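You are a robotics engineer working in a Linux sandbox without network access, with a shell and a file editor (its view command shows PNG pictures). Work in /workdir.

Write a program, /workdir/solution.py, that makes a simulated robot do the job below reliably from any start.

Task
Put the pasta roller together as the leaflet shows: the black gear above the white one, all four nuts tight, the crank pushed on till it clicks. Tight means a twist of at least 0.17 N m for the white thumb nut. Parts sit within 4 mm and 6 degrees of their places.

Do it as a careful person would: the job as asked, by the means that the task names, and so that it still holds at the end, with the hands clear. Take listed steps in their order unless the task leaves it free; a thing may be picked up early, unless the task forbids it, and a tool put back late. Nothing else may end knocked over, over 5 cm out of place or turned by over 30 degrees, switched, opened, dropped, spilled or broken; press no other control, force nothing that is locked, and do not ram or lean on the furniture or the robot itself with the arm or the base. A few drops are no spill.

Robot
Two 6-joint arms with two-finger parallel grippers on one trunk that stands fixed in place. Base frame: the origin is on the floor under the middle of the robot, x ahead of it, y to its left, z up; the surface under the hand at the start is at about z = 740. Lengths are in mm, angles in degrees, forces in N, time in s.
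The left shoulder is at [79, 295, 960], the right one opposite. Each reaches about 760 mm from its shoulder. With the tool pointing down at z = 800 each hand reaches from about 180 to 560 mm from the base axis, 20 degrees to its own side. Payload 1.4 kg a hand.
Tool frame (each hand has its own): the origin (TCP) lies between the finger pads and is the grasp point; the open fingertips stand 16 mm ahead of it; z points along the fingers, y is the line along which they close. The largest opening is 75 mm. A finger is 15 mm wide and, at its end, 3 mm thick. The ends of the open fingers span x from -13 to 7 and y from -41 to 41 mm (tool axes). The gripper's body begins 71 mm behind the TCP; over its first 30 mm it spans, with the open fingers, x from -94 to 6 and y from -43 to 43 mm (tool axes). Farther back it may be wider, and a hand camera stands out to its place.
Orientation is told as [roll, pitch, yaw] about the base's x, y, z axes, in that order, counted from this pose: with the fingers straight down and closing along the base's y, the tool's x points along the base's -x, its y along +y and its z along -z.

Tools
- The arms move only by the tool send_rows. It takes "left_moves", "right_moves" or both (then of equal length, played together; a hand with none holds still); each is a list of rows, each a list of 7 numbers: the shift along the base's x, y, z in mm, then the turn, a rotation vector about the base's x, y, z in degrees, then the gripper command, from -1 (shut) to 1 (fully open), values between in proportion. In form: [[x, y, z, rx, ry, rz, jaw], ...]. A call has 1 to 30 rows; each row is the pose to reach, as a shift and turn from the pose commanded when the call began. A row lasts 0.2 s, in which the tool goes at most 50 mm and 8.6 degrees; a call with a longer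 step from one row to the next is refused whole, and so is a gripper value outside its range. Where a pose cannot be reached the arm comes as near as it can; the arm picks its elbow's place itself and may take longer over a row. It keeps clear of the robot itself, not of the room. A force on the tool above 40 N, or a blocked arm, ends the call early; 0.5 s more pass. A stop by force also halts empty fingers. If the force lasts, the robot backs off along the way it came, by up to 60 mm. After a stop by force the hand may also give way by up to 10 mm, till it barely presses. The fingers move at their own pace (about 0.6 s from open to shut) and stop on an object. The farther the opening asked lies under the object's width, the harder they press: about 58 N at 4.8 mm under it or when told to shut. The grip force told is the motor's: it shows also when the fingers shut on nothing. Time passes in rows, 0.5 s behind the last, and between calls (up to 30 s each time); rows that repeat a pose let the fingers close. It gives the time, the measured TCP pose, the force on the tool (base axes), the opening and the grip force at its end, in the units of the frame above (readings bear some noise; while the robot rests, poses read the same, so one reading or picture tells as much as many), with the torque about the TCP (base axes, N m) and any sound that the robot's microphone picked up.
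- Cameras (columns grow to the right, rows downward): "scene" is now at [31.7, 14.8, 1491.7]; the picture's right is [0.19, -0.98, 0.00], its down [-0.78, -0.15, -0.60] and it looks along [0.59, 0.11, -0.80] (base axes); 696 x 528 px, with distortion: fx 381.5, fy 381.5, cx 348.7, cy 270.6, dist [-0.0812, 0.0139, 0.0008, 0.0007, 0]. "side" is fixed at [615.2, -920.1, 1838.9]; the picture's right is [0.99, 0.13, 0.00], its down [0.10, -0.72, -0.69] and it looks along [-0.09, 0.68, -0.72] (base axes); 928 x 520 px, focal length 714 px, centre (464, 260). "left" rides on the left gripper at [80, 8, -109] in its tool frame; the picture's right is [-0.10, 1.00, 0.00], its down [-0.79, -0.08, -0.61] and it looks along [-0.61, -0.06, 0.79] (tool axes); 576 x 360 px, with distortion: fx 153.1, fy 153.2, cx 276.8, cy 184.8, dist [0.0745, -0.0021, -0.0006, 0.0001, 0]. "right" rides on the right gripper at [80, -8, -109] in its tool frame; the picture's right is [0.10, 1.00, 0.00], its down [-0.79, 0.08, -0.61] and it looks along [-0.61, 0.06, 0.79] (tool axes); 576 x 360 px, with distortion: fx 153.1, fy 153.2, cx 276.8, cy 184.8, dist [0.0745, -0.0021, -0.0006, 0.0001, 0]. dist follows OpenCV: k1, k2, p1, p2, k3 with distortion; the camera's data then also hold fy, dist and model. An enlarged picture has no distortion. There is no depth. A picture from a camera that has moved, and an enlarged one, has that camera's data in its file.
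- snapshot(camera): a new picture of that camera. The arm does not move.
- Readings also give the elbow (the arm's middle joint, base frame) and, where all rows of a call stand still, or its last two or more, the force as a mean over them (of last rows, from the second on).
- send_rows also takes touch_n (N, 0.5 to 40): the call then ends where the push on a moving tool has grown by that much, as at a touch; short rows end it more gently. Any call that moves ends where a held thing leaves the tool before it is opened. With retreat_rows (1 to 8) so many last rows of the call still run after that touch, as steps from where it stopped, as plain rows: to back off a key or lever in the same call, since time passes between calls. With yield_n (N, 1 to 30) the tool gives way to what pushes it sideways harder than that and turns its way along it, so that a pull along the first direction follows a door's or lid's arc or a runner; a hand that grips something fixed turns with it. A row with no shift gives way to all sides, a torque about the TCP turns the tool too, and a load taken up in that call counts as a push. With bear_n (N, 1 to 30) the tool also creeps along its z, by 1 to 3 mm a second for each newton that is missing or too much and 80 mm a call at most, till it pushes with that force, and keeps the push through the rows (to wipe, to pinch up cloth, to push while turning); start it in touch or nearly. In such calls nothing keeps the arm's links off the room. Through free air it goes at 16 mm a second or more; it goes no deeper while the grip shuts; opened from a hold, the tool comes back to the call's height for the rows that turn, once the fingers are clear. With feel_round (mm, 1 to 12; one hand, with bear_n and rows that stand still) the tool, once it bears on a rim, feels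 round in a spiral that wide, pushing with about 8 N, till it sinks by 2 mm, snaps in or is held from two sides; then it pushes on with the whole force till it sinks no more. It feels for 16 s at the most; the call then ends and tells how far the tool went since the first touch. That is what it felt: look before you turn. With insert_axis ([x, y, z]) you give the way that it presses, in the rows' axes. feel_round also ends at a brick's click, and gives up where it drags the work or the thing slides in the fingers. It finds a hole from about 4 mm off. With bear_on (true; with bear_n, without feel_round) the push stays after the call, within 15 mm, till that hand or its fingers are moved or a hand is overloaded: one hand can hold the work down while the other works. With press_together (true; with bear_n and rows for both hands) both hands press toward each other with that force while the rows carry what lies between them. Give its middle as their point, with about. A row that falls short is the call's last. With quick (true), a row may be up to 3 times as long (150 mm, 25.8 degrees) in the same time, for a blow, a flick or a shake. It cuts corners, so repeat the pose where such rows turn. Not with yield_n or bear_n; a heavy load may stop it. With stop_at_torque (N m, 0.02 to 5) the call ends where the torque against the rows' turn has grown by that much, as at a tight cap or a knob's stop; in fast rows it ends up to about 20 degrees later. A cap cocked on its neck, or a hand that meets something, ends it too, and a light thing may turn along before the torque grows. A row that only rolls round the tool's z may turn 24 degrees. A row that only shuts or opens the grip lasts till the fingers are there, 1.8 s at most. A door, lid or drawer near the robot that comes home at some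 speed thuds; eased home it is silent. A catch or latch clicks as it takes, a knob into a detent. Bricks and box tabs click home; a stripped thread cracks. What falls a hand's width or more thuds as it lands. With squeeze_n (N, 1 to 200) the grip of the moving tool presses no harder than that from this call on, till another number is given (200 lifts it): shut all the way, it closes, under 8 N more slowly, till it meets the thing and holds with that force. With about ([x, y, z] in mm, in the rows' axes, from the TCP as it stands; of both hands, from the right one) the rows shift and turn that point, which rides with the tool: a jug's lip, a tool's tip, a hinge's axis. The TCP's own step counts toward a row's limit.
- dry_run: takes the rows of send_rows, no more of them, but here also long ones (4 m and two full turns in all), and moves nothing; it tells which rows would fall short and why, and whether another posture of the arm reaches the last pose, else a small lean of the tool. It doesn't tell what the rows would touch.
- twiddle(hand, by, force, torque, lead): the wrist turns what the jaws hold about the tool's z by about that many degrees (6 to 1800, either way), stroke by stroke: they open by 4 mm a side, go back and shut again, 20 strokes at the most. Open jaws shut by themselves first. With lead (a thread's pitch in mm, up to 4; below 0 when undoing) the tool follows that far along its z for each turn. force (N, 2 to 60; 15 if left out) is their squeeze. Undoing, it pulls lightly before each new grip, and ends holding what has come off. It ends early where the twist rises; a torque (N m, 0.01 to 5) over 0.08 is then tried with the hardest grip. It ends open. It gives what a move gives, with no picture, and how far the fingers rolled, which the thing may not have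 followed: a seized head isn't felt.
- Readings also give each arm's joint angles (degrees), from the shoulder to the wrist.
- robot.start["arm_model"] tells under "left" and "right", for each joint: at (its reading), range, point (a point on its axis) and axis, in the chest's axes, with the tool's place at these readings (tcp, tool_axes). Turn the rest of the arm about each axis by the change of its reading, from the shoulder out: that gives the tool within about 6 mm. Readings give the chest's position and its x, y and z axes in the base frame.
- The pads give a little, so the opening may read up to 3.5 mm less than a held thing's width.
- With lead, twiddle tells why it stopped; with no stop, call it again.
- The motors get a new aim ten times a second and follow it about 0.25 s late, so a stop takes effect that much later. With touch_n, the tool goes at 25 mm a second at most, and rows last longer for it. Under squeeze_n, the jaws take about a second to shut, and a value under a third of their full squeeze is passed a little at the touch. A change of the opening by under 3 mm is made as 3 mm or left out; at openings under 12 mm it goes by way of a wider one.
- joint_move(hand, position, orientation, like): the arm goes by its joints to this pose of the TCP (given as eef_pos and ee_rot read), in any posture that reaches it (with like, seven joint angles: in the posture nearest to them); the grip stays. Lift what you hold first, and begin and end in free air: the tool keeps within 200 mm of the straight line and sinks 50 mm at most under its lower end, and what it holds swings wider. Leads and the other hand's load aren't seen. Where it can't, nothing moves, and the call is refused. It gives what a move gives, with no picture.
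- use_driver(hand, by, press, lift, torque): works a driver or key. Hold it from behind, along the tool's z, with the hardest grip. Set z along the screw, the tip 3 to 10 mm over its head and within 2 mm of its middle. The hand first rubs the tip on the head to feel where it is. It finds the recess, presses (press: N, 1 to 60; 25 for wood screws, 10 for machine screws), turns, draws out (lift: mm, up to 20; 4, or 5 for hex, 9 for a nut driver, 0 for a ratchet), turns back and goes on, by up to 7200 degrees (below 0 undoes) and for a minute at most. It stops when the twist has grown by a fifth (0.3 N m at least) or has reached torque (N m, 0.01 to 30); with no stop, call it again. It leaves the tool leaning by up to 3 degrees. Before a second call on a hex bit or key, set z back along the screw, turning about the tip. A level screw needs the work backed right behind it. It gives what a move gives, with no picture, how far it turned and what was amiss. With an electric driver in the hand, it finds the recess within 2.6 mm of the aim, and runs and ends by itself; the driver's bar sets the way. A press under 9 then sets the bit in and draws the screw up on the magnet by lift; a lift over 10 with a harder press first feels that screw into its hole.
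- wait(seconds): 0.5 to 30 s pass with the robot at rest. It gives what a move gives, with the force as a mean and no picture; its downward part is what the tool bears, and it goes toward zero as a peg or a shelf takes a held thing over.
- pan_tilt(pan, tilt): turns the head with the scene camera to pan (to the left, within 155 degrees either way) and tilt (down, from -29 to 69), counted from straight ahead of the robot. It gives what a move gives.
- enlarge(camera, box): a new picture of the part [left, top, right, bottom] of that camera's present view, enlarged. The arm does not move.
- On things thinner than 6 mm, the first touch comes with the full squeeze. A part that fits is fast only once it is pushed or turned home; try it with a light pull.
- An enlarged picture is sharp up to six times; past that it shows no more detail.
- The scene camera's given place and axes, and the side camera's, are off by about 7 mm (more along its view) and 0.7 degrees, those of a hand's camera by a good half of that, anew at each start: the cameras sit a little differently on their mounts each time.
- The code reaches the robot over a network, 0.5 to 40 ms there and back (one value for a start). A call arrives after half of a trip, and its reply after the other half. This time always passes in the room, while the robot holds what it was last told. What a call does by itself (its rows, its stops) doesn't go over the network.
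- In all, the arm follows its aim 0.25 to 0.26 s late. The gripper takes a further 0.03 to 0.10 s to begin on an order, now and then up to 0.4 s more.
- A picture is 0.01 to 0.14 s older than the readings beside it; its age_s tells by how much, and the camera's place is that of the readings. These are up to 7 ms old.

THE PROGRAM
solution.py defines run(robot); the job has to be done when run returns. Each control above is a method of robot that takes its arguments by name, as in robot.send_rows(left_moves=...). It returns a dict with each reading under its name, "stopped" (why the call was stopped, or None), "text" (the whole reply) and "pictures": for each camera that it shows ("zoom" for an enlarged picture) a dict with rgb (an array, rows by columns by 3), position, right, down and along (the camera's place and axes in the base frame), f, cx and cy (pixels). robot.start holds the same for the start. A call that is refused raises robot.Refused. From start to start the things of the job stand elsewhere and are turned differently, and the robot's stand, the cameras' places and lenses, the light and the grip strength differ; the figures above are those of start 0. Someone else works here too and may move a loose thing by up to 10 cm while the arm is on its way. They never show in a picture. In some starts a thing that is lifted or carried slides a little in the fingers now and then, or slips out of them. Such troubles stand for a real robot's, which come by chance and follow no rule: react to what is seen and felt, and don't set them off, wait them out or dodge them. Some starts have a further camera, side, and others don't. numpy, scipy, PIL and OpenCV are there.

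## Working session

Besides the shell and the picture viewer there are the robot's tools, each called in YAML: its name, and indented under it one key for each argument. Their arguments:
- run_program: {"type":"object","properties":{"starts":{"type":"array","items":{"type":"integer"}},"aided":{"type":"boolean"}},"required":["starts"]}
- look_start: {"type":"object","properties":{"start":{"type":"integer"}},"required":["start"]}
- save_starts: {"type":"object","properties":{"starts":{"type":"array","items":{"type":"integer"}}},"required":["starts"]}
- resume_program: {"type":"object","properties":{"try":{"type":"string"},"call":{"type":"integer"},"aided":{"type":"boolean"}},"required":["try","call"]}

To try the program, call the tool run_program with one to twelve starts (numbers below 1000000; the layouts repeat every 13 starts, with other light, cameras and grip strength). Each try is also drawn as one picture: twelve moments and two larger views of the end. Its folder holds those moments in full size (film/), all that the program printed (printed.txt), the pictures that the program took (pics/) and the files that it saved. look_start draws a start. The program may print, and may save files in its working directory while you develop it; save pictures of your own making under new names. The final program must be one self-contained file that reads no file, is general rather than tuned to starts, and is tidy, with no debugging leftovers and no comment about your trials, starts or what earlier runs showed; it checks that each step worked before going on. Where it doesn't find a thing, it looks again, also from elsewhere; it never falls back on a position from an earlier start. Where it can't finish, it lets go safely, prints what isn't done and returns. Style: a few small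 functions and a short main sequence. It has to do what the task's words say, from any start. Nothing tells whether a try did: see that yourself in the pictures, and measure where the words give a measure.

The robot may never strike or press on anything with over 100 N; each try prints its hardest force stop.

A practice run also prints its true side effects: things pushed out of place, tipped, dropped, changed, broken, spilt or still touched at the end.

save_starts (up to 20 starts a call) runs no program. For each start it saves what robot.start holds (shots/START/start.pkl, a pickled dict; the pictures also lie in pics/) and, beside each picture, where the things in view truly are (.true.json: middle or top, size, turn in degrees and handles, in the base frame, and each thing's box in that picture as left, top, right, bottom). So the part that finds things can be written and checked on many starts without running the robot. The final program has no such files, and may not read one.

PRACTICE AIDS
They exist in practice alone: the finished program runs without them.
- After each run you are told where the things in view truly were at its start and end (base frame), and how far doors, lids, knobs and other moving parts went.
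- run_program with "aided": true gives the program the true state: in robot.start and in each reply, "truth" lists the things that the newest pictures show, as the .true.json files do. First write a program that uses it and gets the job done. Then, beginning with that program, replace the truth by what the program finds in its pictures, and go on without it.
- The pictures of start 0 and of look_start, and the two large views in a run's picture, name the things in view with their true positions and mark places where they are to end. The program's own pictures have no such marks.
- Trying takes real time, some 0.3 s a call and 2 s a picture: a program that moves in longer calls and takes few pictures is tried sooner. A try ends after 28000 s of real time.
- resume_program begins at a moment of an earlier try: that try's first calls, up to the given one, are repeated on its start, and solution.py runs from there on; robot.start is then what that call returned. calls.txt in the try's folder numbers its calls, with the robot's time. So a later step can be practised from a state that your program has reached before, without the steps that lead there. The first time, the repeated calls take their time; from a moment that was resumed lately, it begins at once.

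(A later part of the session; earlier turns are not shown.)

```bash
cd /workdir && cat src/e_bench.py
```

```text
# ---------------------------------------------------------------- the bench, as the head's camera sees it

CRADLED = 4.5  # by how much their cradles raise the rollers
GROUNDS = ("frame", "mat")  # the things that others lie on
PLACES = [(x, y) for x in (590, 310) for y in (400, 130, -140, -340, 600)]
Area = namedtuple("Area", "view centre reach")


def around(centre, reach):
    return centre + list(product((-reach, reach), (-reach, reach), (0, 70)))


def stance(shape, rest, spin):
    """The pose of a shape that lies in this way with its middle over the origin."""
    at = turned(spin * Z) @ turned(rest) @ pose(-shape.middle)
    return pose(-apply(at, shape.vertices)[:, 2].min() * Z) @ at


def lain(body, floor):
    """The pose of a body once it has come to lie flat on the floor."""
    up = max([*body.pose[:3, :3].T, *-body.pose[:3, :3].T], key=lambda axis: axis[2])
    at = pose(body.middle) @ turned(np.degrees(np.cross(up, Z))) @ pose(-body.middle) @ body.pose
    return pose((floor - apply(at, body.shape.vertices)[:, 2].min()) * Z) @ at


def looks_red(view, body, others=()):
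    insides = apply(body.pose, np.vstack([(corners + corners.mean(0)) / 2 for corners in body.shape.corners]))
    red, green, blue = view.sample(view.project(insides)).T
    shown = ~np.any([view.hidden(insides, other, 0) for other in others], axis=0)
    return np.sum(np.sign(red - np.maximum(1.6 * green, 3.5 * green - 2.5 * blue)) * shown) > 0


def colours_match(view, body):
    """Whether only the frame is red, and a roller shows teeth of its colour at the right end."""
    if "roller" not in body.name:
        return body.name == "frame" or not looks_red(view, body)
    rings = [apply(body.pose, x * X + 17 * spokes(X, 80)) for x in (-100, 0, 100)]
    gear, drum, bare = (np.log(view.sample(view.project(ring)).sum(1) + 30) for ring in rings)
    toothed = np.percentile(np.abs(np.diff(gear)), 65) > 1.3 * np.percentile(np.abs(np.diff(bare)), 65)
    return toothed and (np.median(gear) < np.median(drum) - 0.5) == ("black" in body.name)


class Bench:
    """The things on the table."""

    def __init__(self, robot):
        robot.pan_tilt(pan=10, tilt=55)
        picture = robot.snapshot(camera="scene")["pictures"]["scene"]
        self.robot, self.things, self.doubted = robot, [], []
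        self.whole = View(picture, Body(None, camera_pose(picture), name="scene"))

    def all(self, name):
        return [thing for thing in self.things if thing.name == name]

    def nearest(self, name, point):
        return min(self.all(name), key=lambda thing: length(thing.middle - point))

    def floor(self, point):
        """The height of the table, the mat or the machine below this point."""
        supports = [thing for thing in self.things if thing.name in GROUNDS or thing.carrier in self.things]
        falls = [thing.shape.cast(apply(inverse(thing.pose), point), -thing.pose[2:3, :3])[0][0] for thing in supports]
        return max([TABLE_Z] + [point[2] - fall for fall in falls])

    def footing(self, body):
        """The points of the floor below a thing's four corners."""
        corners = apply(body.pose, body.shape.middle + 1.05 * body.shape.half * list(product(SIGNS, repeat=3)))
        return np.array([[x, y, TABLE_Z if body.name in GROUNDS else self.floor([x, y, z + 12])]
                         for x, y, z in sorted(corners, key=Z.dot)[:4]])

    def leeway(self, body, shift, spin):
        return lying(body, shift, spin, min(np.ptp(self.footing(body)[:, 2]), 10))

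    def area(self, place, reach, height=4):
        """A view of what lies so high over the table around a place."""
        centre = np.array([*place[:2], TABLE_Z + height])
        return Area(self.whole.enlarged(self.robot, around(centre, reach + 30), 0), centre, reach)

    def placings(self, view, name, at):
        """How a thing that shows at this pose may truly lie: flat, or leaning over an edge."""
        body = Body(KINDS[name].shape, at, name=name)
        sight, foot = body.middle - view.camera.pose[:3, 3], body.vertices[:, 2].min()
        floor = TABLE_Z if name in GROUNDS else self.floor([*body.middle[:2], foot + 15]) + CRADLED * ("roller" in name)
        body.local = pose(sight / sight[2] * (floor - foot)) @ at
        footing = self.footing(body)
        if not 2 < np.ptp(footing[:, 2]) < 25:
            return [body]
        normal = np.linalg.svd(footing - footing.mean(0))[2][2]
        middle = body.middle + sight / sight[2] * (footing[:, 2].mean() - floor)
        lean = pose(middle, turn(np.degrees(np.cross(Z, normal / normal[2])))) @ pose(-body.middle)
        return [body, Body(body.shape, lean @ body.pose, name=name)]

    def candidate(self, view, body, known):
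        """Fits a thing to the view; gives how well it shows by edges of its own, and the thing."""
        fit = Fit([view], [body], {body: self.leeway(body, 4, 2.5)}, self.things).seek()
        if not (fit.outlines and colours_match(view, body)):
            return 0, body
        outline, = fit.outlines
        u, v = np.clip(outline.origins, 0, view.size - 1).astype(int).T
        own = np.sum(1 - known[outline.bins, v, u]) / max(len(Outline(view, body).points), 1)
        doubts = sum(thing.name == body.name and length(thing.middle - body.middle) < 6 for thing in self.doubted)
        return outline.support() * min(1, own / 0.7) * view.shows(body.vertices).mean() - 0.1 * max(doubts - 1, 0), body

    def find(self, name, areas, least, toppled=False):
        """Adds the missing things of a kind that show at least so well in these areas."""
        kind, candidates, found = KINDS[name], [], []
        rests = kind.rests if toppled else [UPRIGHT]
        stances = [stance(kind.shape, rest, spin) for rest in rests for spin in range(0, kind.rests[rest], 6)]
        for area in areas:
            known = known_edges(area.view, self.things)
            poses = guesses(*area, known, kind.shape, stances, 6 if name in GROUNDS else 20)
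            candidates += [self.candidate(area.view, body, known) for at in poses for body in self.placings(area.view, name, at)]
        for score, body in sorted(candidates, key=lambda candidate: -candidate[0]):
            rivals = [thing for thing in self.things if (thing.name in GROUNDS if name in GROUNDS else thing.name not in ("mat", "cradle"))]
            apart = all(length(body.middle - rival.middle) > 1.5 * body.shape.half[:2].min() for rival in rivals)
            if name in self.missing() and score > least and apart and clearance([body], rivals) > -2:
                found.append(body)
                self.things.append(body)
        return found

    def missing(self):
        return [name for name, kind in KINDS.items() if len(self.all(name)) < kind.count]

    def survey(self):
        """Finds the frame and the mats, sets the camera right by them, and then finds the parts."""
        self.things.clear()
        overview, areas = self.whole.enlarged(self.robot, list(product((250, 750), (-400, 650), [TABLE_Z])), 0), []
        for name in GROUNDS:
            found = self.find(name, [Area(overview, np.array([500, y, TABLE_Z]), 200) for y in (-170, 130, 430)], 0.45)
            if not found:
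                raise Setback(f"no {name} to be seen")
            areas += [self.area(thing.middle, 145) for thing in found]
            loose = {self.whole.camera: leeway([5, 5, 10, 0.7, 0.7, 0.7]), **{t: lying(t, 30, 5) for t in self.things}}
            Fit([area.view for area in areas], self.things, loose).refine((8, 5, 3, 1.8, 1.0))
        self.complete(areas[1:])
        for roller in self.all("white roller") + self.all("black roller"):
            mat = self.nearest("mat", roller.middle)
            self.things.append(Body(CRADLE, inverse(mat.pose) @ roller.pose, mat, "cradle"))

    def complete(self, areas, toppled=False):
        """Looks for the missing things in these areas, and then all over the table and on top of the machine.
        Those that show best are taken first."""
        for least in (0.68, 0.57, 0.5):
            if least < 0.55 and self.missing():
                areas = [self.area(place, 150) for place in PLACES] + [self.area(frame.middle, 110, 88) for frame in self.all("frame")]
            for name in self.missing():
                self.find(name, areas, least, toppled)

    def find_again(self, thing):
        """Looks for a large thing around the place where it was last."""
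        self.things.remove(thing)
        for body in self.find(thing.name, [self.area(thing.middle, 170, 0)], 0.45):
            thing.local = min([body.pose @ turned(twin) for twin in HALF_TURNS], key=lambda twin: stride(twin, thing.pose))
            self.things.remove(body)
        self.things.append(thing)

    def review(self, doubtful):
        """Looks whether the loose things still lie where they did, and for those that do not."""
        areas = []
        for thing in [thing for thing in self.things if not thing.carrier]:
            if all(length((thing.middle - area.centre)[:2]) > 130 for area in areas):
                areas.append(self.area(thing.middle, 145))
            nearest = min(areas, key=lambda area: length(thing.middle - area.centre))
            gone = Fit([nearest.view], [thing], {thing: self.leeway(thing, 3, 2)}, self.things).seek().score() < 0.5
            if thing.name not in GROUNDS and (gone or thing is doubtful):
                self.things.remove(thing)
                self.doubted += [thing] * (thing is doubtful)
            elif gone:
                self.find_again(thing)
        self.complete(areas, toppled=True)
```

```bash
cd /workdir && cat src/d_vision.py
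```

```text
# ---------------------------------------------------------------- fitting shapes to pictures

def camera_pose(picture):
    u, _, v = np.linalg.svd(np.c_[picture["right"], picture["down"], picture["along"]])
    return pose(picture["position"], u @ v)


class View:
    """A picture, and the body that is its camera."""

    def __init__(self, picture, camera):
        self.camera, self.f, self.centre = camera, picture["f"], np.array([picture["cx"], picture["cy"]])
        self.image = cv2.GaussianBlur(np.asarray(picture["rgb"], np.float32), (0, 0), 0.8)
        self.size, self.told = np.array(self.image.shape[1::-1]), camera_pose(picture)

    def project(self, points):
        local = apply(inverse(self.camera.pose), points)
        return local[..., :2] / np.maximum(local[..., 2:], 1) * self.f + self.centre

    def enlarged(self, robot, points, border):
        """A new, enlarged view of these points."""
        pixels = np.clip(self.project(points), self.centre - 0.9 * self.f, self.centre + 0.9 * self.f)
        middle, half = (pixels.min(0) + pixels.max(0)) / 2, ((np.ptp(pixels, axis=0) / 2 + border) / self.size).max() * self.size
        box = np.clip([middle - half, middle + half], 0, self.size)
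        reply = robot.enlarge(camera=self.camera.name, box=box.astype(int).ravel().tolist())
        return View(reply["pictures"]["zoom"], self.camera)

    def scale(self, point):
        """Pixels to a mm."""
        return self.f / length(point - self.camera.pose[:3, 3])

    def shows(self, points):
        pixels = self.project(points)
        return ((pixels > 4) & (pixels < self.size - 5)).all(-1)

    def hidden(self, points, body, margin):
        """Which of the points this body hides."""
        box, pixels = self.project(body.vertices), self.project(points)
        near = np.flatnonzero(((pixels > box.min(0) - 10) & (pixels < box.max(0) + 10)).all(1))
        result = np.zeros(len(points), bool)
        if len(near):
            eye = apply(inverse(body.pose), self.camera.pose[:3, 3])
            sight = apply(inverse(body.pose), points[near]) - eye
            result[near] = body.shape.cast(eye, unit(sight), margin)[0] < length(sight) - 3 * max(margin, 0)
        return result

    def sample(self, pixels):
        flat = pixels.reshape(len(pixels), -1, 2).astype(np.float32)
        values = cv2.remap(self.image, flat, None, cv2.INTER_LINEAR, borderMode=cv2.BORDER_REPLICATE)
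        return values.reshape(*pixels.shape[:-1], 3)

    @cached_property
    def edge_maps(self):
        """For eight directions, how surely a sharp edge across that direction lies at each pixel."""
        image = cv2.GaussianBlur(self.image, (0, 0), 0.9)
        gx, gy = cv2.Sobel(image, -1, 1, 0, scale=0.125), cv2.Sobel(image, -1, 0, 1, scale=0.125)
        xx, xy, yy = (gx * gx).sum(2), (gx * gy).sum(2), (gy * gy).sum(2)
        shading = sum(np.square(cv2.GaussianBlur(slope, (0, 0), 2.5)).sum(2) for slope in (gx, gy))
        sharp = np.maximum(np.sqrt(xx + yy) - np.sqrt(shading), 0) ** 2
        return np.square([np.maximum((xx - yy) * cos + 2 * xy * sin, 0) / (xx + yy + 1) * sharp / (sharp + 3)
                          for cos, sin, _ in spokes(Z, 8).astype(np.float32)])


def widened(maps, slack):
    """Edge maps that also take an edge so many pixels away."""
    disc = cv2.getStructuringElement(cv2.MORPH_ELLIPSE, (2 * int(0.6 * slack) + 1,) * 2)
    return np.array([cv2.GaussianBlur(cv2.dilate(edges, disc), (0, 0), max(1.2, 0.6 * slack)) for edges in maps])


class Outline:
    """The edges of one body that show in one view, and the edges found near them in the picture."""

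    def __init__(self, view, body, others=()):
        self.view, self.body = view, body
        eye = apply(inverse(body.pose), view.camera.pose[:3, 3])
        points, directions = body.shape.edges(eye)
        world = apply(body.pose, points)
        sideways = np.cross(unit(points - eye), directions)
        index = np.flatnonzero(view.shows(world) & (length(sideways) > 0.25))
        for other in dict.fromkeys([body, *others]):
            index = index[~view.hidden(world[index], other, 0.5 if other.shape in FINGERS and other != body else -0.1)]
        sight = points[index] - eye
        beside = unit(sideways[index]) * np.maximum(0.3, 1.2 * length(sight) / view.f)[:, None]
        (near, face), (far, other_face) = (body.shape.cast(eye, unit(sight + way * beside)) for way in SIGNS)
        hole = body.shape.samples[index, 7] > 0
        crease = hole | (((face * other_face).sum(1) < 0.75) & (np.minimum(near, far) < np.inf))
        self.outer = (np.isinf(near + far) | hole)[crease]
        self.index = index[crease]
        self.points, self.directions = points[self.index], directions[self.index]

    def pixels(self, ahead=0.0):
        return self.view.project(apply(self.body.pose, self.points + ahead * self.directions))

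    def aim(self):
        """Notes where each sample lies in the picture, and which way its edge runs."""
        self.origins = self.pixels()
        self.tangents = unit(self.pixels(0.1) - self.origins)
        self.normals = self.tangents[:, ::-1] * [1, -1]
        self.bins = np.round(np.arctan2(self.normals[:, 1], self.normals[:, 0]) / np.pi * 8).astype(int) % 8
        return self

    def search(self, reach):
        """Lists the picture's edges across each sample, up to reach pixels away."""
        self.aim()
        steps = np.arange(-int(reach) - 2, int(reach) + 3)
        grid = (self.origins[:, None, None] + steps[:, None, None] * self.normals[:, None, None]
                + np.array([-3, -1.5, 0, 1.5, 3])[:, None] * self.tangents[:, None, None])
        profile = self.view.sample(grid).mean(2)
        slope = length(profile[:, 2:] - profile[:, :-2]) / 2
        before, here, after = slope[:, :-2], slope[:, 1:-1], slope[:, 2:]
        peak = (here > before) & (here >= after) & (here > 2.0)
        self.offsets = steps[2:-2] + peak * 0.5 * (before - after) / np.minimum(before + after - 2 * here, -1e-6)
        self.strengths = peak * here

    def travel(self):
        """How far each sample has moved across its edge since it was noted."""
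        return ((self.pixels() - self.origins) * self.normals).sum(1)

    def match(self, spread):
        """Distance of each sample from its likeliest edge, and the weight of that match."""
        gaps = self.travel()[:, None] - self.offsets
        best = np.arange(len(gaps)), (self.strengths * np.exp(-0.5 * (gaps / max(spread, 1.5)) ** 2)).argmax(1)
        trust = np.where(self.outer | (spread < 2), 1, 0.15) * np.exp(-0.5 * (gaps[best] / spread) ** 2)
        return gaps[best], trust * self.strengths[best] ** 2 / (self.strengths[best] ** 2 + 16)

    def support(self):
        """The share of the samples that lie on an edge of the picture, where lengthwise and crosswise count alike."""
        matched = self.normals.T * self.match(1.0)[1] @ self.normals
        return np.trace(np.linalg.solve(self.normals.T @ self.normals + 2 * np.eye(2), matched)) / 2

    def gradients(self):
        """The samples in the room, and the change of each gap as its sample moves."""
        world, camera = apply(self.body.pose, self.points), self.view.camera.pose
        local = apply(inverse(camera), world)
        inward = -(self.normals * local[:, :2]).sum(1) / local[:, 2]
        return world, np.c_[self.normals, inward] * (self.view.f / local[:, 2:]) @ camera[:3, :3].T

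    def jacobian(self, bodies):
        """The change of each gap as each of these bodies is nudged."""
        world, gradient = self.gradients()
        blocks = []
        for body in bodies:
            axes = (self.body.rides_on(body) - self.view.camera.rides_on(body)) * body.pose[:3, :3]
            blocks += [gradient @ axes, np.radians(np.cross(world - body.pose[:3, 3], gradient)) @ axes]
        return np.hstack(blocks)


def outlines(view, bodies, others):
    found = [Outline(view, body, others) for body in bodies if view.shows(apply(body.pose, body.shape.skin)).any()]
    return [outline for outline in found if len(outline.points) > 3]


def leeway(spreads, body=None, pivot=None):
    """The covariance of a body's pose that may shift and turn so much: by its own axes, or by those of a pivot."""
    to_body = pose() if body is None else inverse(body.pose) @ pivot
    carry = block_diag(to_body[:3, :3], to_body[:3, :3])
    carry[:3, 3:] = np.radians(np.cross(to_body[:3, 3], to_body[:3, :3], axis=0))
    return carry @ np.diag(np.square(spreads)) @ carry.T


def lying(body, shift, spin, uneven=0.0):
    """The leeway of a body that lies on something level, or on something uneven by so many mm."""
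    lean = 0.02 + uneven / 3
    return leeway([shift, shift, 0.05 + uneven / 2, lean, lean, spin], body, pose(body.middle))


class Fit:
    """Moves the loose bodies, each within its leeway, till the seen bodies match the views."""

    def __init__(self, views, seen, loose, others=()):
        self.views, self.seen, self.others = views, seen, [*seen, *others]
        self.loose, self.priors = list(loose), [body.local for body in loose]
        self.stiffness = block_diag(*[np.linalg.inv(spread) for spread in loose.values()])
        self.trace()

    def trace(self):
        self.outlines = [outline for view in self.views for outline in outlines(view, self.seen, self.others)]

    def step(self, matches, noise):
        drift = np.concatenate([difference(prior, body.local) for prior, body in zip(self.priors, self.loose)])
        self.hessian, slope = self.stiffness, self.stiffness @ drift
        for outline, gaps, weights in matches:
            jacobian = outline.jacobian(self.loose)
            weighted = jacobian.T * weights / noise ** 2
            self.hessian, slope = self.hessian + weighted @ jacobian, slope + weighted @ gaps
        for body, change in zip(self.loose, np.linalg.solve(self.hessian, -slope).reshape(-1, 6)):
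            body.local = nudged(body.local, change)

    def refine(self, spreads=(5, 3, 1.8, 1.0)):
        for spread in spreads:
            for outline in self.outlines:
                outline.search(2.5 * spread + 2)
            for _ in range(3):
                self.step([(o, *o.match(spread)) for o in self.outlines], 1.5 * spread)
        return self

    def score(self, body=None):
        """The share of the edge samples that lie on an edge of the picture."""
        weights = np.concatenate([np.zeros(5)] + [o.match(1.0)[1] for o in self.outlines if body in (None, o.body)])
        return weights.mean()

    def likely_moves(self):
        """Shifts and turns in the picture that lay the outlines on its edges, told as each sample's travel."""
        origins, normals, bins = (np.concatenate([getattr(o.aim(), name) for o in self.outlines])
                                  for name in ("origins", "normals", "bins"))
        view, swirl = self.views[0], (origins - origins.mean(0))[:, ::-1] * [1, -1]
        swirl /= length(swirl).mean()
        moves = np.c_[(swirl * normals).sum(1), normals[:, ::-1]]
        gains = np.linalg.pinv(moves) @ np.vstack([outline.jacobian(self.loose) for outline in self.outlines])
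        twist, *shifts = 2.5 * np.sqrt(np.diag(gains @ np.linalg.inv(self.stiffness) @ gains.T))
        reach = int(np.clip(max(shifts), 8, 110))
        slack = max(2, reach // 25)
        maps = np.pad(widened(view.edge_maps, slack), ((0, 0), (reach, reach), (reach, reach)), constant_values=0.1)
        twists = np.linspace(-twist, twist, 2 * int(min(twist / slack / 1.5, 4)) + 3)
        votes, some = np.zeros((len(twists), 2 * reach + 1, 2 * reach + 1), np.float32), slice(0, None, len(bins) // 300 + 1)
        for twist, tally in zip(twists, votes):
            for (u, v), k in zip(np.clip(origins + twist * swirl, 0, view.size - 1)[some].round().astype(int), bins[some]):
                tally += maps[k, v:v + 2 * reach + 1, u:u + 2 * reach + 1]
        likeliest = [(twists[k], v - reach, u - reach) for k, v, u in peaks(votes, (3, 7, 7), 4)]
        return [moves @ move for move in [*likeliest, *(likeliest[0] + 6 * spokes(X, 4))]]

    def seek(self):
        """Tries the likeliest moves, and keeps the one that ends best."""
        begin, results = [body.local for body in self.loose], []
        for travel in self.likely_moves() if self.outlines else ():
            self.restore(begin)
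            wanted = np.split(travel, np.cumsum([len(outline.aim().points) for outline in self.outlines]))
            for _ in range(2):
                self.step([(o, o.travel() - way, np.ones(len(way))) for o, way in zip(self.outlines, wanted)], 30)
            results.append((self.refine((3.5, 2, 1.2)).score(), [body.local for body in self.loose]))
        self.restore(max(results, key=lambda result: result[0], default=(0, begin))[1])
        self.trace()
        return self.refine((2, 1))

    def restore(self, poses):
        for body, at in zip(self.loose, poses):
            body.local = at


def peaks(votes, apart, count):
    """Where the votes are highest, best first."""
    places = np.argwhere((votes >= maximum_filter(votes, apart)) & (votes > 0.62 * votes.max()))
    return places[np.argsort(-votes[tuple(places.T)])[:count]]


def known_edges(view, things):
    """For eight directions, where in the view the edges of these things run."""
    marks = np.zeros((8, *view.size[::-1]), np.uint8)
    for outline in outlines(view, things, things):
        ends = (outline.pixels(way * outline.body.shape.step).round().astype(int).tolist() for way in SIGNS)
        for k, a, b in zip(outline.aim().bins, *ends):
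            cv2.line(marks[k], a, b, 1, 6)
    return marks | np.roll(marks, 1, axis=0) | np.roll(marks, -1, axis=0)


def guesses(view, centre, reach, known, shape, stances, count):
    """The poses, each a stance moved to within reach of the centre, at which a shape best meets unknown edges."""
    step = max(1.2, np.sqrt(np.sort(shape.half)[1:].prod()) / 12)
    size, corner = int(2 * reach / step), centre - reach * (X + Y)
    maps = widened(view.edge_maps * (1 - np.float32(0.85) * known), step * view.scale(centre))
    lens = np.c_[view.f * X, view.f * Y, [*view.centre, 1]] @ inverse(view.camera.pose)[:3]
    votes = np.zeros((len(stances), size, size), np.float32)
    for stance, tally in zip(stances, votes):
        outline = Outline(view, Body(shape, pose(centre) @ stance)).aim()
        weights = np.cumsum(1 + 2.0 * outline.outer)
        for k in np.searchsorted(weights, np.linspace(0, weights[-1], 60)) if len(weights) else ():
            grid_to_picture = lens @ np.c_[[step, 0, 0, 0], [0, step, 0, 0], [*corner + apply(stance, outline.points[k]), 1]]
            tally += cv2.warpPerspective(maps[outline.bins[k]], grid_to_picture, (size, size),
                                         flags=cv2.INTER_NEAREST | cv2.WARP_INVERSE_MAP)
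    return [pose(corner + step * (i * X + j * Y)) @ stances[k] for k, j, i in peaks(votes, (3, 9, 9), count)]
```

```bash
cd /workdir && cat src/g_plan.py src/c_parts.py
```

```text
# ---------------------------------------------------------------- choosing how to take a part

TIP = 16  # how far the fingertips stand ahead of the grasp point
LEANS = range(-30, 31, 6)
SPOTS = [np.array([x, y, TABLE_Z]) for x, y in [(310, -320), (310, -210), (290, -100), (320, 300), (320, 400), (310, 500)]]
Grip = namedtuple("Grip", "tool depth width cost")  # the tool's pose in the part's axes, and how far below the top it is
Move = namedtuple("Move", "part arm grip goal cost")


def tilt_of(tools):
    return np.degrees(np.arccos(np.clip(-tools[..., 2, 2], -1, 1)))


def opening(width, taking):
    return min(width + (14 + 0.2 * width if taking else 6), 75)


def grips(part, pinches, leans=(0,), most_tilt=52):
    """The ways to take a part from above, with the fingertips clear of what it lies on."""
    floor, top, found = part.vertices[:, 2].min() + 1.5, part.vertices[:, 2].max() - 4, []
    for (rank, (middle, axis, width)), way, roll in product(enumerate(pinches), SIGNS, range(-174, 181, 6)):
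        ahead = turn(roll * axis) @ unit(np.cross(axis, np.cross(axis, Z + 1e-6 * X)))
        square = pose(middle, np.c_[np.cross(way * axis, ahead), way * axis, ahead])
        for lean in leans if tilt_of(part.pose @ square) < most_tilt else ():
            tool = square @ turned(lean * X)
            at = part.pose @ tool
            spread, shut = (apply(at, list(product((-3, 7), (-half, half), [TIP])))[:, 2] for half in (width / 2 + 8, width / 2))
            least, most = max((spread.min() - floor) / at[2, 2], 0), (shut.max() - top) / at[2, 2]
            found += [Grip(tool @ pose(-back * Z), max(top - at[2, 3] - back, 0), width, 0.5 * tilt_of(at) + rank + 2 * abs(lean) + 0.4 * back)
                      for back in np.arange(least, min(max(least, 12) + 0.1, most), 4) if tilt_of(at) < most_tilt]
    return found


def reach_cost(arm, tools):
    """How awkward these poses are for an arm; infinite where it can't reach them."""
    q = arm.joints_at(tools)
    spare = np.minimum(q - JOINT_RANGE[0], JOINT_RANGE[1] - q) - [0, 0, 7, 1, 1, 1]
    cost = np.maximum(1 - spare / [10, 10, 25, 5, 10, 8], 0) @ [10, 10, 16, 8, 10, 8]
    return np.where(spare.min(-1) < 0, np.inf, cost)


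def move_costs(arms, at, ways, goals, entry):
    """For each arm, goal and grip, how awkward it is to bring a part from this pose down into the goal."""
    tools = np.array([grip.tool for grip in ways])
    takes, puts = at @ tools, np.array(goals)[:, None] @ tools
    plain = [grip.cost for grip in ways] + 0.7 * tilt_of(puts)
    ends = np.array([takes, takes @ [pose(-(30 + grip.depth) * Z) for grip in ways]]), np.array([puts, pose(entry + 15 * unit(entry)) @ puts])
    return np.array([plain + sum(reach_cost(arm, end).max(0) for end in ends) for arm in arms])


def best_move(arms, part, ways, goals, things, entry=Z):
    """The least awkward way to bring a part to one of the goals, with room for the hand; None if there is none."""
    if not (ways and goals):
        return None
    costs, best, least = move_costs(arms, part.pose, ways, goals, entry), None, np.inf
    others = FURNITURE + [thing for thing in things if thing is not part]

    @lru_cache(None)
    def room(k, goal=None):
        at = part.pose if goal is None else goals[goal]
        hand = hand_bodies(Body(None, at @ ways[k].tool), opening(ways[k].width, goal is None))
        return min(clearance(hand, others), clearance(hand if goal is None else hand[2:], [Body(part.shape, at)]))

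    for index in np.argsort(costs, axis=None)[:3000]:
        arm, goal, k = np.unravel_index(index, costs.shape)
        if costs.flat[index] >= least:
            break
        if room(k) > 0.8 and room(k, goal) > 0.8:
            cost = costs.flat[index] + 1.5 * max(5 - room(k), 5 - room(k, goal), 0)
            if cost < least:
                best, least = Move(part, arms[arm], ways[k], goals[goal], cost), cost
    return best


def fitting_grips(part):
    return grips(part, KINDS[part.name].pinches, most_tilt=3 if part.name == "nut" else 52)


def direct_move(arms, part, goals, things, entry):
    """The way to take a part straight to its place, if there is one."""
    return best_move(arms, part, fitting_grips(part), goals, things, entry)


def free_stands(part, rests, others):
    """The part as it would lie in these ways on the free spots."""
    stands = [Body(part.shape, pose(spot) @ stance(part.shape, rest, spin), name=part.name)
              for spot, rest, spin in product(SPOTS, rests, range(0, 360, 30))]
    return [stand for stand in stands if clearance([stand], others) > 15]


def handier_move(arms, part, goals, things, entry):
    """A good way to set a part down on a free spot from where it can be taken straight to its place."""
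    kind, others, moves = KINDS[part.name], [thing for thing in things if thing is not part], {}
    rest = max((twin for twin in kind.twins if tuple(twin) in kind.rests), key=lambda twin: turn(twin)[2] @ part.pose[2, :3])
    ways, stands = grips(part, kind.pinches, LEANS), free_stands(part, [rest], others)
    if not (ways and stands):
        return None
    onward_ways = fitting_grips(stands[0])
    hopes = move_costs(arms, part.pose, ways, [stand.pose for stand in stands], Z).min((0, 2))
    hopes += [move_costs(arms, stand.pose, onward_ways, goals, entry).min() + length(stand.middle - part.middle) / 25 for stand in stands]
    for k in np.argsort(hopes):
        if hopes[k] < np.inf and len(moves) < 3 and (move := best_move(arms, part, ways, [stands[k].pose], things)) \
                and (onward := best_move(arms, stands[k], onward_ways, goals, others, entry)):
            moves[move.cost + onward.cost] = move
    return moves[min(moves)] if moves else None


def righting_move(arms, part, things):
    """A way to lay a part on its side, if it is upside down."""
    rests = [(90, 0, 0), (-90, 0, 0)] if part.pose[2, 2] < -0.5 and (90, 0, 0) in KINDS[part.name].rests else []
    stands = free_stands(part, rests, [thing for thing in things if thing is not part])
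    return best_move(arms, part, grips(part, KINDS[part.name].pinches), [stand.pose for stand in stands], things)


def rake_pose(arm, part):
    """The tool's pose with the fingertips behind a part, and the direction in which they stand from it."""
    sides = np.r_[part.pose[:3, :3].T, -part.pose[:3, :3].T] * (X + Y)
    outward = unit(max(sides, key=(part.middle - arm.shoulder[:3, 3]).dot))
    sideways, depth, height = np.cross(Z, outward), np.ptp(part.vertices @ outward), np.ptp(part.vertices[:, 2])
    for tilt in range(10, 51, 4):
        axes = turn(-tilt * sideways) @ np.c_[-outward, sideways, -Z]
        tips = part.middle + (depth / 2 + height * np.tan(np.radians(tilt)) + 5) * outward + (1.5 - height / 2) * Z
        tool = pose(tips, axes) @ pose((-7, 0, -TIP))
        if reach_cost(arm, tool) < 8:
            return tool, outward
    raise Setback(f"the {part.name} is out of reach")


def rake_pull(arm, part, outward, things):
    """The shift that brings a part within easy reach, as far as the way is free."""
    others, pull = [thing for thing in things if thing is not part and thing.name != "mat"], 0 * Z
    while length((part.middle + pull - arm.shoulder[:3, 3])[:2]) > 505 and length(pull) < 130 \
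            and clearance([Body(part.shape, pose(pull - 5 * outward) @ part.pose)], others) > min(15, clearance([part], others) - 2):
        pull = pull - 5 * outward
    return pull


# ---------------------------------------------------------------- the parts and the hand
# Each part has x along the rollers, toward the crank, and z up, as it sits in the finished machine.

def frame_shape():
    s = Shape(3).soft_box((-99.6, 99.6), (-92.7, 92.7), (4.2, 13.6), 2.8)
    s.hull(list(product((-80, 80), (-75, 75), (0, 5))))
    for a in SIGNS:
        s.box((a * 72.05, a * 87.9), (-10.6, 10.6), (13.6, 46.1))
        s.box((a * 55.8, a * 58.6), (-26.7, 26.7), (13.6, 17.9))
        s.box((-55.8, 55.8), (a * 23.9, a * 26.7), (13.6, 17.9))
    for a, b in product(SIGNS, SIGNS):
        post = ((10.6, 13.6), (45.8, 13.6), (35.9, 115), (12.2, 115), (10.6, 111.2))
        s.loft(*[[(a * x, b * y, z) for y, z in post] for x in (72.05, 87.9)])
        s.rod((a * 80, b * 25, 0), Z, (115, 137), 2.85)
        for xs in ((54.2, 57.1), (61.8, 64.7)):
            s.box(a * np.array(xs), (b * 31.3, b * 88.7), (13.6, 22.1))
        for ys in ((31.3, 34.2), (85.8, 88.7)):
            s.box((a * 57.1, a * 61.8), b * np.array(ys), (13.6, 22.1))
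    return s.finish()


def tray_shape():
    """The wall's cut gives how far out and how high: the rim's two edges, the middle of the rounded foot, and the rest."""
    s, cut = Shape(2), ((2.7, 20), (5.35, 20), (1.35, 4), (5.35, 4), (4.2, 1.15), (1.35, 0), (2.7, 3))
    cuts = [[np.sign(spoke) * (49.85, 17.8, 0) + out * spoke + z * Z for out, z in cut] for spoke in spokes(Z, 12) @ turn(15 * Z)]
    for before, after in zip(cuts, cuts[1:] + cuts[:1]):
        s.hull(before + after)
        for a, b, radius in zip(before, after, (0, 0, 4)):
            s.line(a, b, radius)
    s.hull(list(product((-50, 50), (-18, 18), (0, 3))))
    return s.finish()


def table_shape():
    s = Shape(2.5).box((-61, 61), (-25, 25), (56.2, 74))
    for a in SIGNS:
        s.box((a * 58.1, a * 61), (-25, 25), (0, 56.2))
    return s.finish()


def block_shape():
    s = Shape(1.5).box((-11.6, 11.6), (-6.3, 6.3), (0, 21))
    for b in SIGNS:
        s.box((-8.6, 8.6), (b * 6.3, b * 10.05), (0, 34))
        for a in SIGNS:
            s.box((a * 8.6, a * 11.6), (b * 6.3, b * 14), (0, 34))
    return s.finish()


def roller_shape(shaft_end):
    s = Shape(2).rod(0 * X, X, (-66.9, 66.9), 16).rod(0 * X, X, (-95.3, shaft_end), 6)
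    return s.rod(0 * X, X, (-104, -95.3), 17, outlined=False).finish()


def bridge_shape():
    s = Shape(1.5).box((-8.85, 8.85), (-36.9, 36.9), (0.1, 10))
    for b in SIGNS:
        s.ring(np.array([0, b * 25.05, 10]), Z, 3.75, hole=True)
    return s.finish()


def nut_shape():
    s = Shape(0.8).rod(0 * Z, Z, (5.3, 16), 11.65).rod(0 * Z, Z, (0, 5.3), 7, outlined=False)
    for z in (0, 16):
        s.ring(z * Z, Z, 3.18, hole=True)
    return s.finish()


def crank_shape():
    """The bore opens at the origin, and the arm points along y."""
    s = Shape(1.5).rod(0 * X, X, (0, 24.7), 10.95).box((17.1, 23.9), (0, 66.6), (-5.6, 5.6))
    s.ring(0 * X, X, 6.2, hole=True)
    s.rod(60.7 * Y, X, (26, 72), 11, outlined=False)
    s.line((32, 60.7, 0), (68, 60.7, 0), 11)
    s.ring(np.array([72, 60.7, 0]), X, 9.5)
    return s.finish()


def cradle_shape():
    """The bars and chocks that a roller lies on, in the roller's axes."""
    s = Shape(3)
    for xs in ((-51, -39), (39, 51)):
        for ys, top in (((-27, 27), -15.5), ((-20, -15), -7), ((15, 20), -7)):
            s.hull(list(product(xs, ys, (-20.5, top))))
    return s.finish()


def finger_shape(side):
    """In the tool's axes, with the pad at y = 0. A cut gives z, the two edges' x and the two faces' y."""
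    cuts = [(16, 7, -3, 0, 2.9), (13.5, 7, -6, -0.2, 3.5), (-11.3, 7.4, -28, 0.8, 7.8), (-48, 7.6, -61.4, 3.1, 23),
            (-52, 7.6, -94, 3.3, 24), (-68, 7.6, -94, 3.3, 24)]
    cuts = [[(x, side * y, z) for x, y in ((a, inner), (a, outer), (b, outer), (b, inner))]
            for z, a, b, inner, outer in cuts]
    s = Shape(2)
    for k in range(3):
        s.loft(cuts[k], cuts[k + 1], rims=() if k else (0,))
    s.hull(np.vstack(cuts[3:]))
    return s.finish()


FINGERS = [finger_shape(side) for side in SIGNS]
CRADLE = cradle_shape()
PALM = Shape(6).box((-94, 7), (-45, 45), (-92, -66)).finish()
MOTOR = Shape(12).rod(-44 * X, Z, (-260, -92), 42).finish()
CAMERA_MOUNT = Shape(6).box((-15, 85), (-14, 14), (-140, -118)).box((72, 114), (-24, 24), (-148, -104)).finish()
FURNITURE = [Body(Shape(400).box((150, 950), (-550, 750), (-300, 0)).finish(), pose(TABLE_Z * Z)),
             Body(Shape(20).box((-100, 178), (-450, 450), (0, 138)).finish(), pose(TABLE_Z * Z))]


def hand_bodies(tool, opening):
    """Fingers, palm, wrist and camera mount, riding on the tool."""
    fingers = [Body(shape, pose(side * opening / 2 * Y), tool) for shape, side in zip(FINGERS, SIGNS)]
    return fingers + [Body(shape, pose(), tool) for shape in (PALM, MOTOR, CAMERA_MOUNT)]


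# rests: the ways it can lie (a turn from upright), each with the turn about the vertical after which it looks the same
# twins: the turns that leave it as good as before
# pinches: where it can be held (middle, closing axis, width), the first ones being those to fit it by
Kind = namedtuple("Kind", "shape count rests twins pinches weight", defaults=((), (), 0))
UPRIGHT, HALF_TURNS = (0, 0, 0), [0 * Z, 180 * Z]
ROLLS = [angle * X for angle in range(-60, 61, 20)]
KINDS = {
    "frame": Kind(frame_shape(), 1, {UPRIGHT: 180}, [0 * Z], [((a * 80, -27, 66), X, 16) for a in SIGNS]),
    "mat": Kind(Shape(5).soft_box((-150, 150), (-135, 135), (0, 8), 3.8).finish(), 2, {UPRIGHT: 180}),
    "feed table": Kind(table_shape(), 2, {UPRIGHT: 180, (90, 0, 0): 360}, HALF_TURNS,
                       [((x, 0, 66), Y, 50) for x in (0, -25, 25)] + [((a * 59.5, 0, 25), X, 3) for a in SIGNS], 0.8),
    "black roller": Kind(roller_shape(111.5), 1, {UPRIGHT: 360}, ROLLS, [((x, 0, 0), Y, 32) for x in (0, -15, 15)], 3.5),
    "white roller": Kind(roller_shape(93.8), 1, {UPRIGHT: 360}, ROLLS, [((x, 0, 0), Y, 32) for x in (0, -15, 15)], 3.5),
    "tray": Kind(tray_shape(), 1, {UPRIGHT: 180}, HALF_TURNS,
                 [((x, 0, 15), Y, 46) for x in (0, -20, 20, -35, 35)] + [((a * 54, 0, 15), X, 2) for a in SIGNS]),
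    "crank": Kind(crank_shape(), 1, {UPRIGHT: 360, (180, 0, 0): 360}, [angle * X for angle in range(0, 360, 30)],
                  [((20.5, y, 0), X, 7) for y in (24, 32)], 0.5),
    "bridge": Kind(bridge_shape(), 2, {UPRIGHT: 180, (0, 90, 0): 180}, HALF_TURNS,
                   [((0, y, 6), X, 18) for y in (0, -13, 13, -20, 20, -27, 27)] + [((0, 0, 5), Z, 10)], 0.5),
    "block": Kind(block_shape(), 4, {UPRIGHT: 180, (90, 0, 0): 360, (0, 90, 0): 360, (180, 0, 0): 180}, HALF_TURNS,
                  [((0, 0, 22), X, 23), ((0, 0, 22), Y, 28)], 0.9),
    "nut": Kind(nut_shape(), 4, {UPRIGHT: 1, (180, 0, 0): 1, (90, 0, 0): 360}, [a * Z for a in range(0, 360, 30)],
                [((0, 0, 11), spoke, 23.5) for spoke in spokes(Z, 12)[:6]]),
}
```

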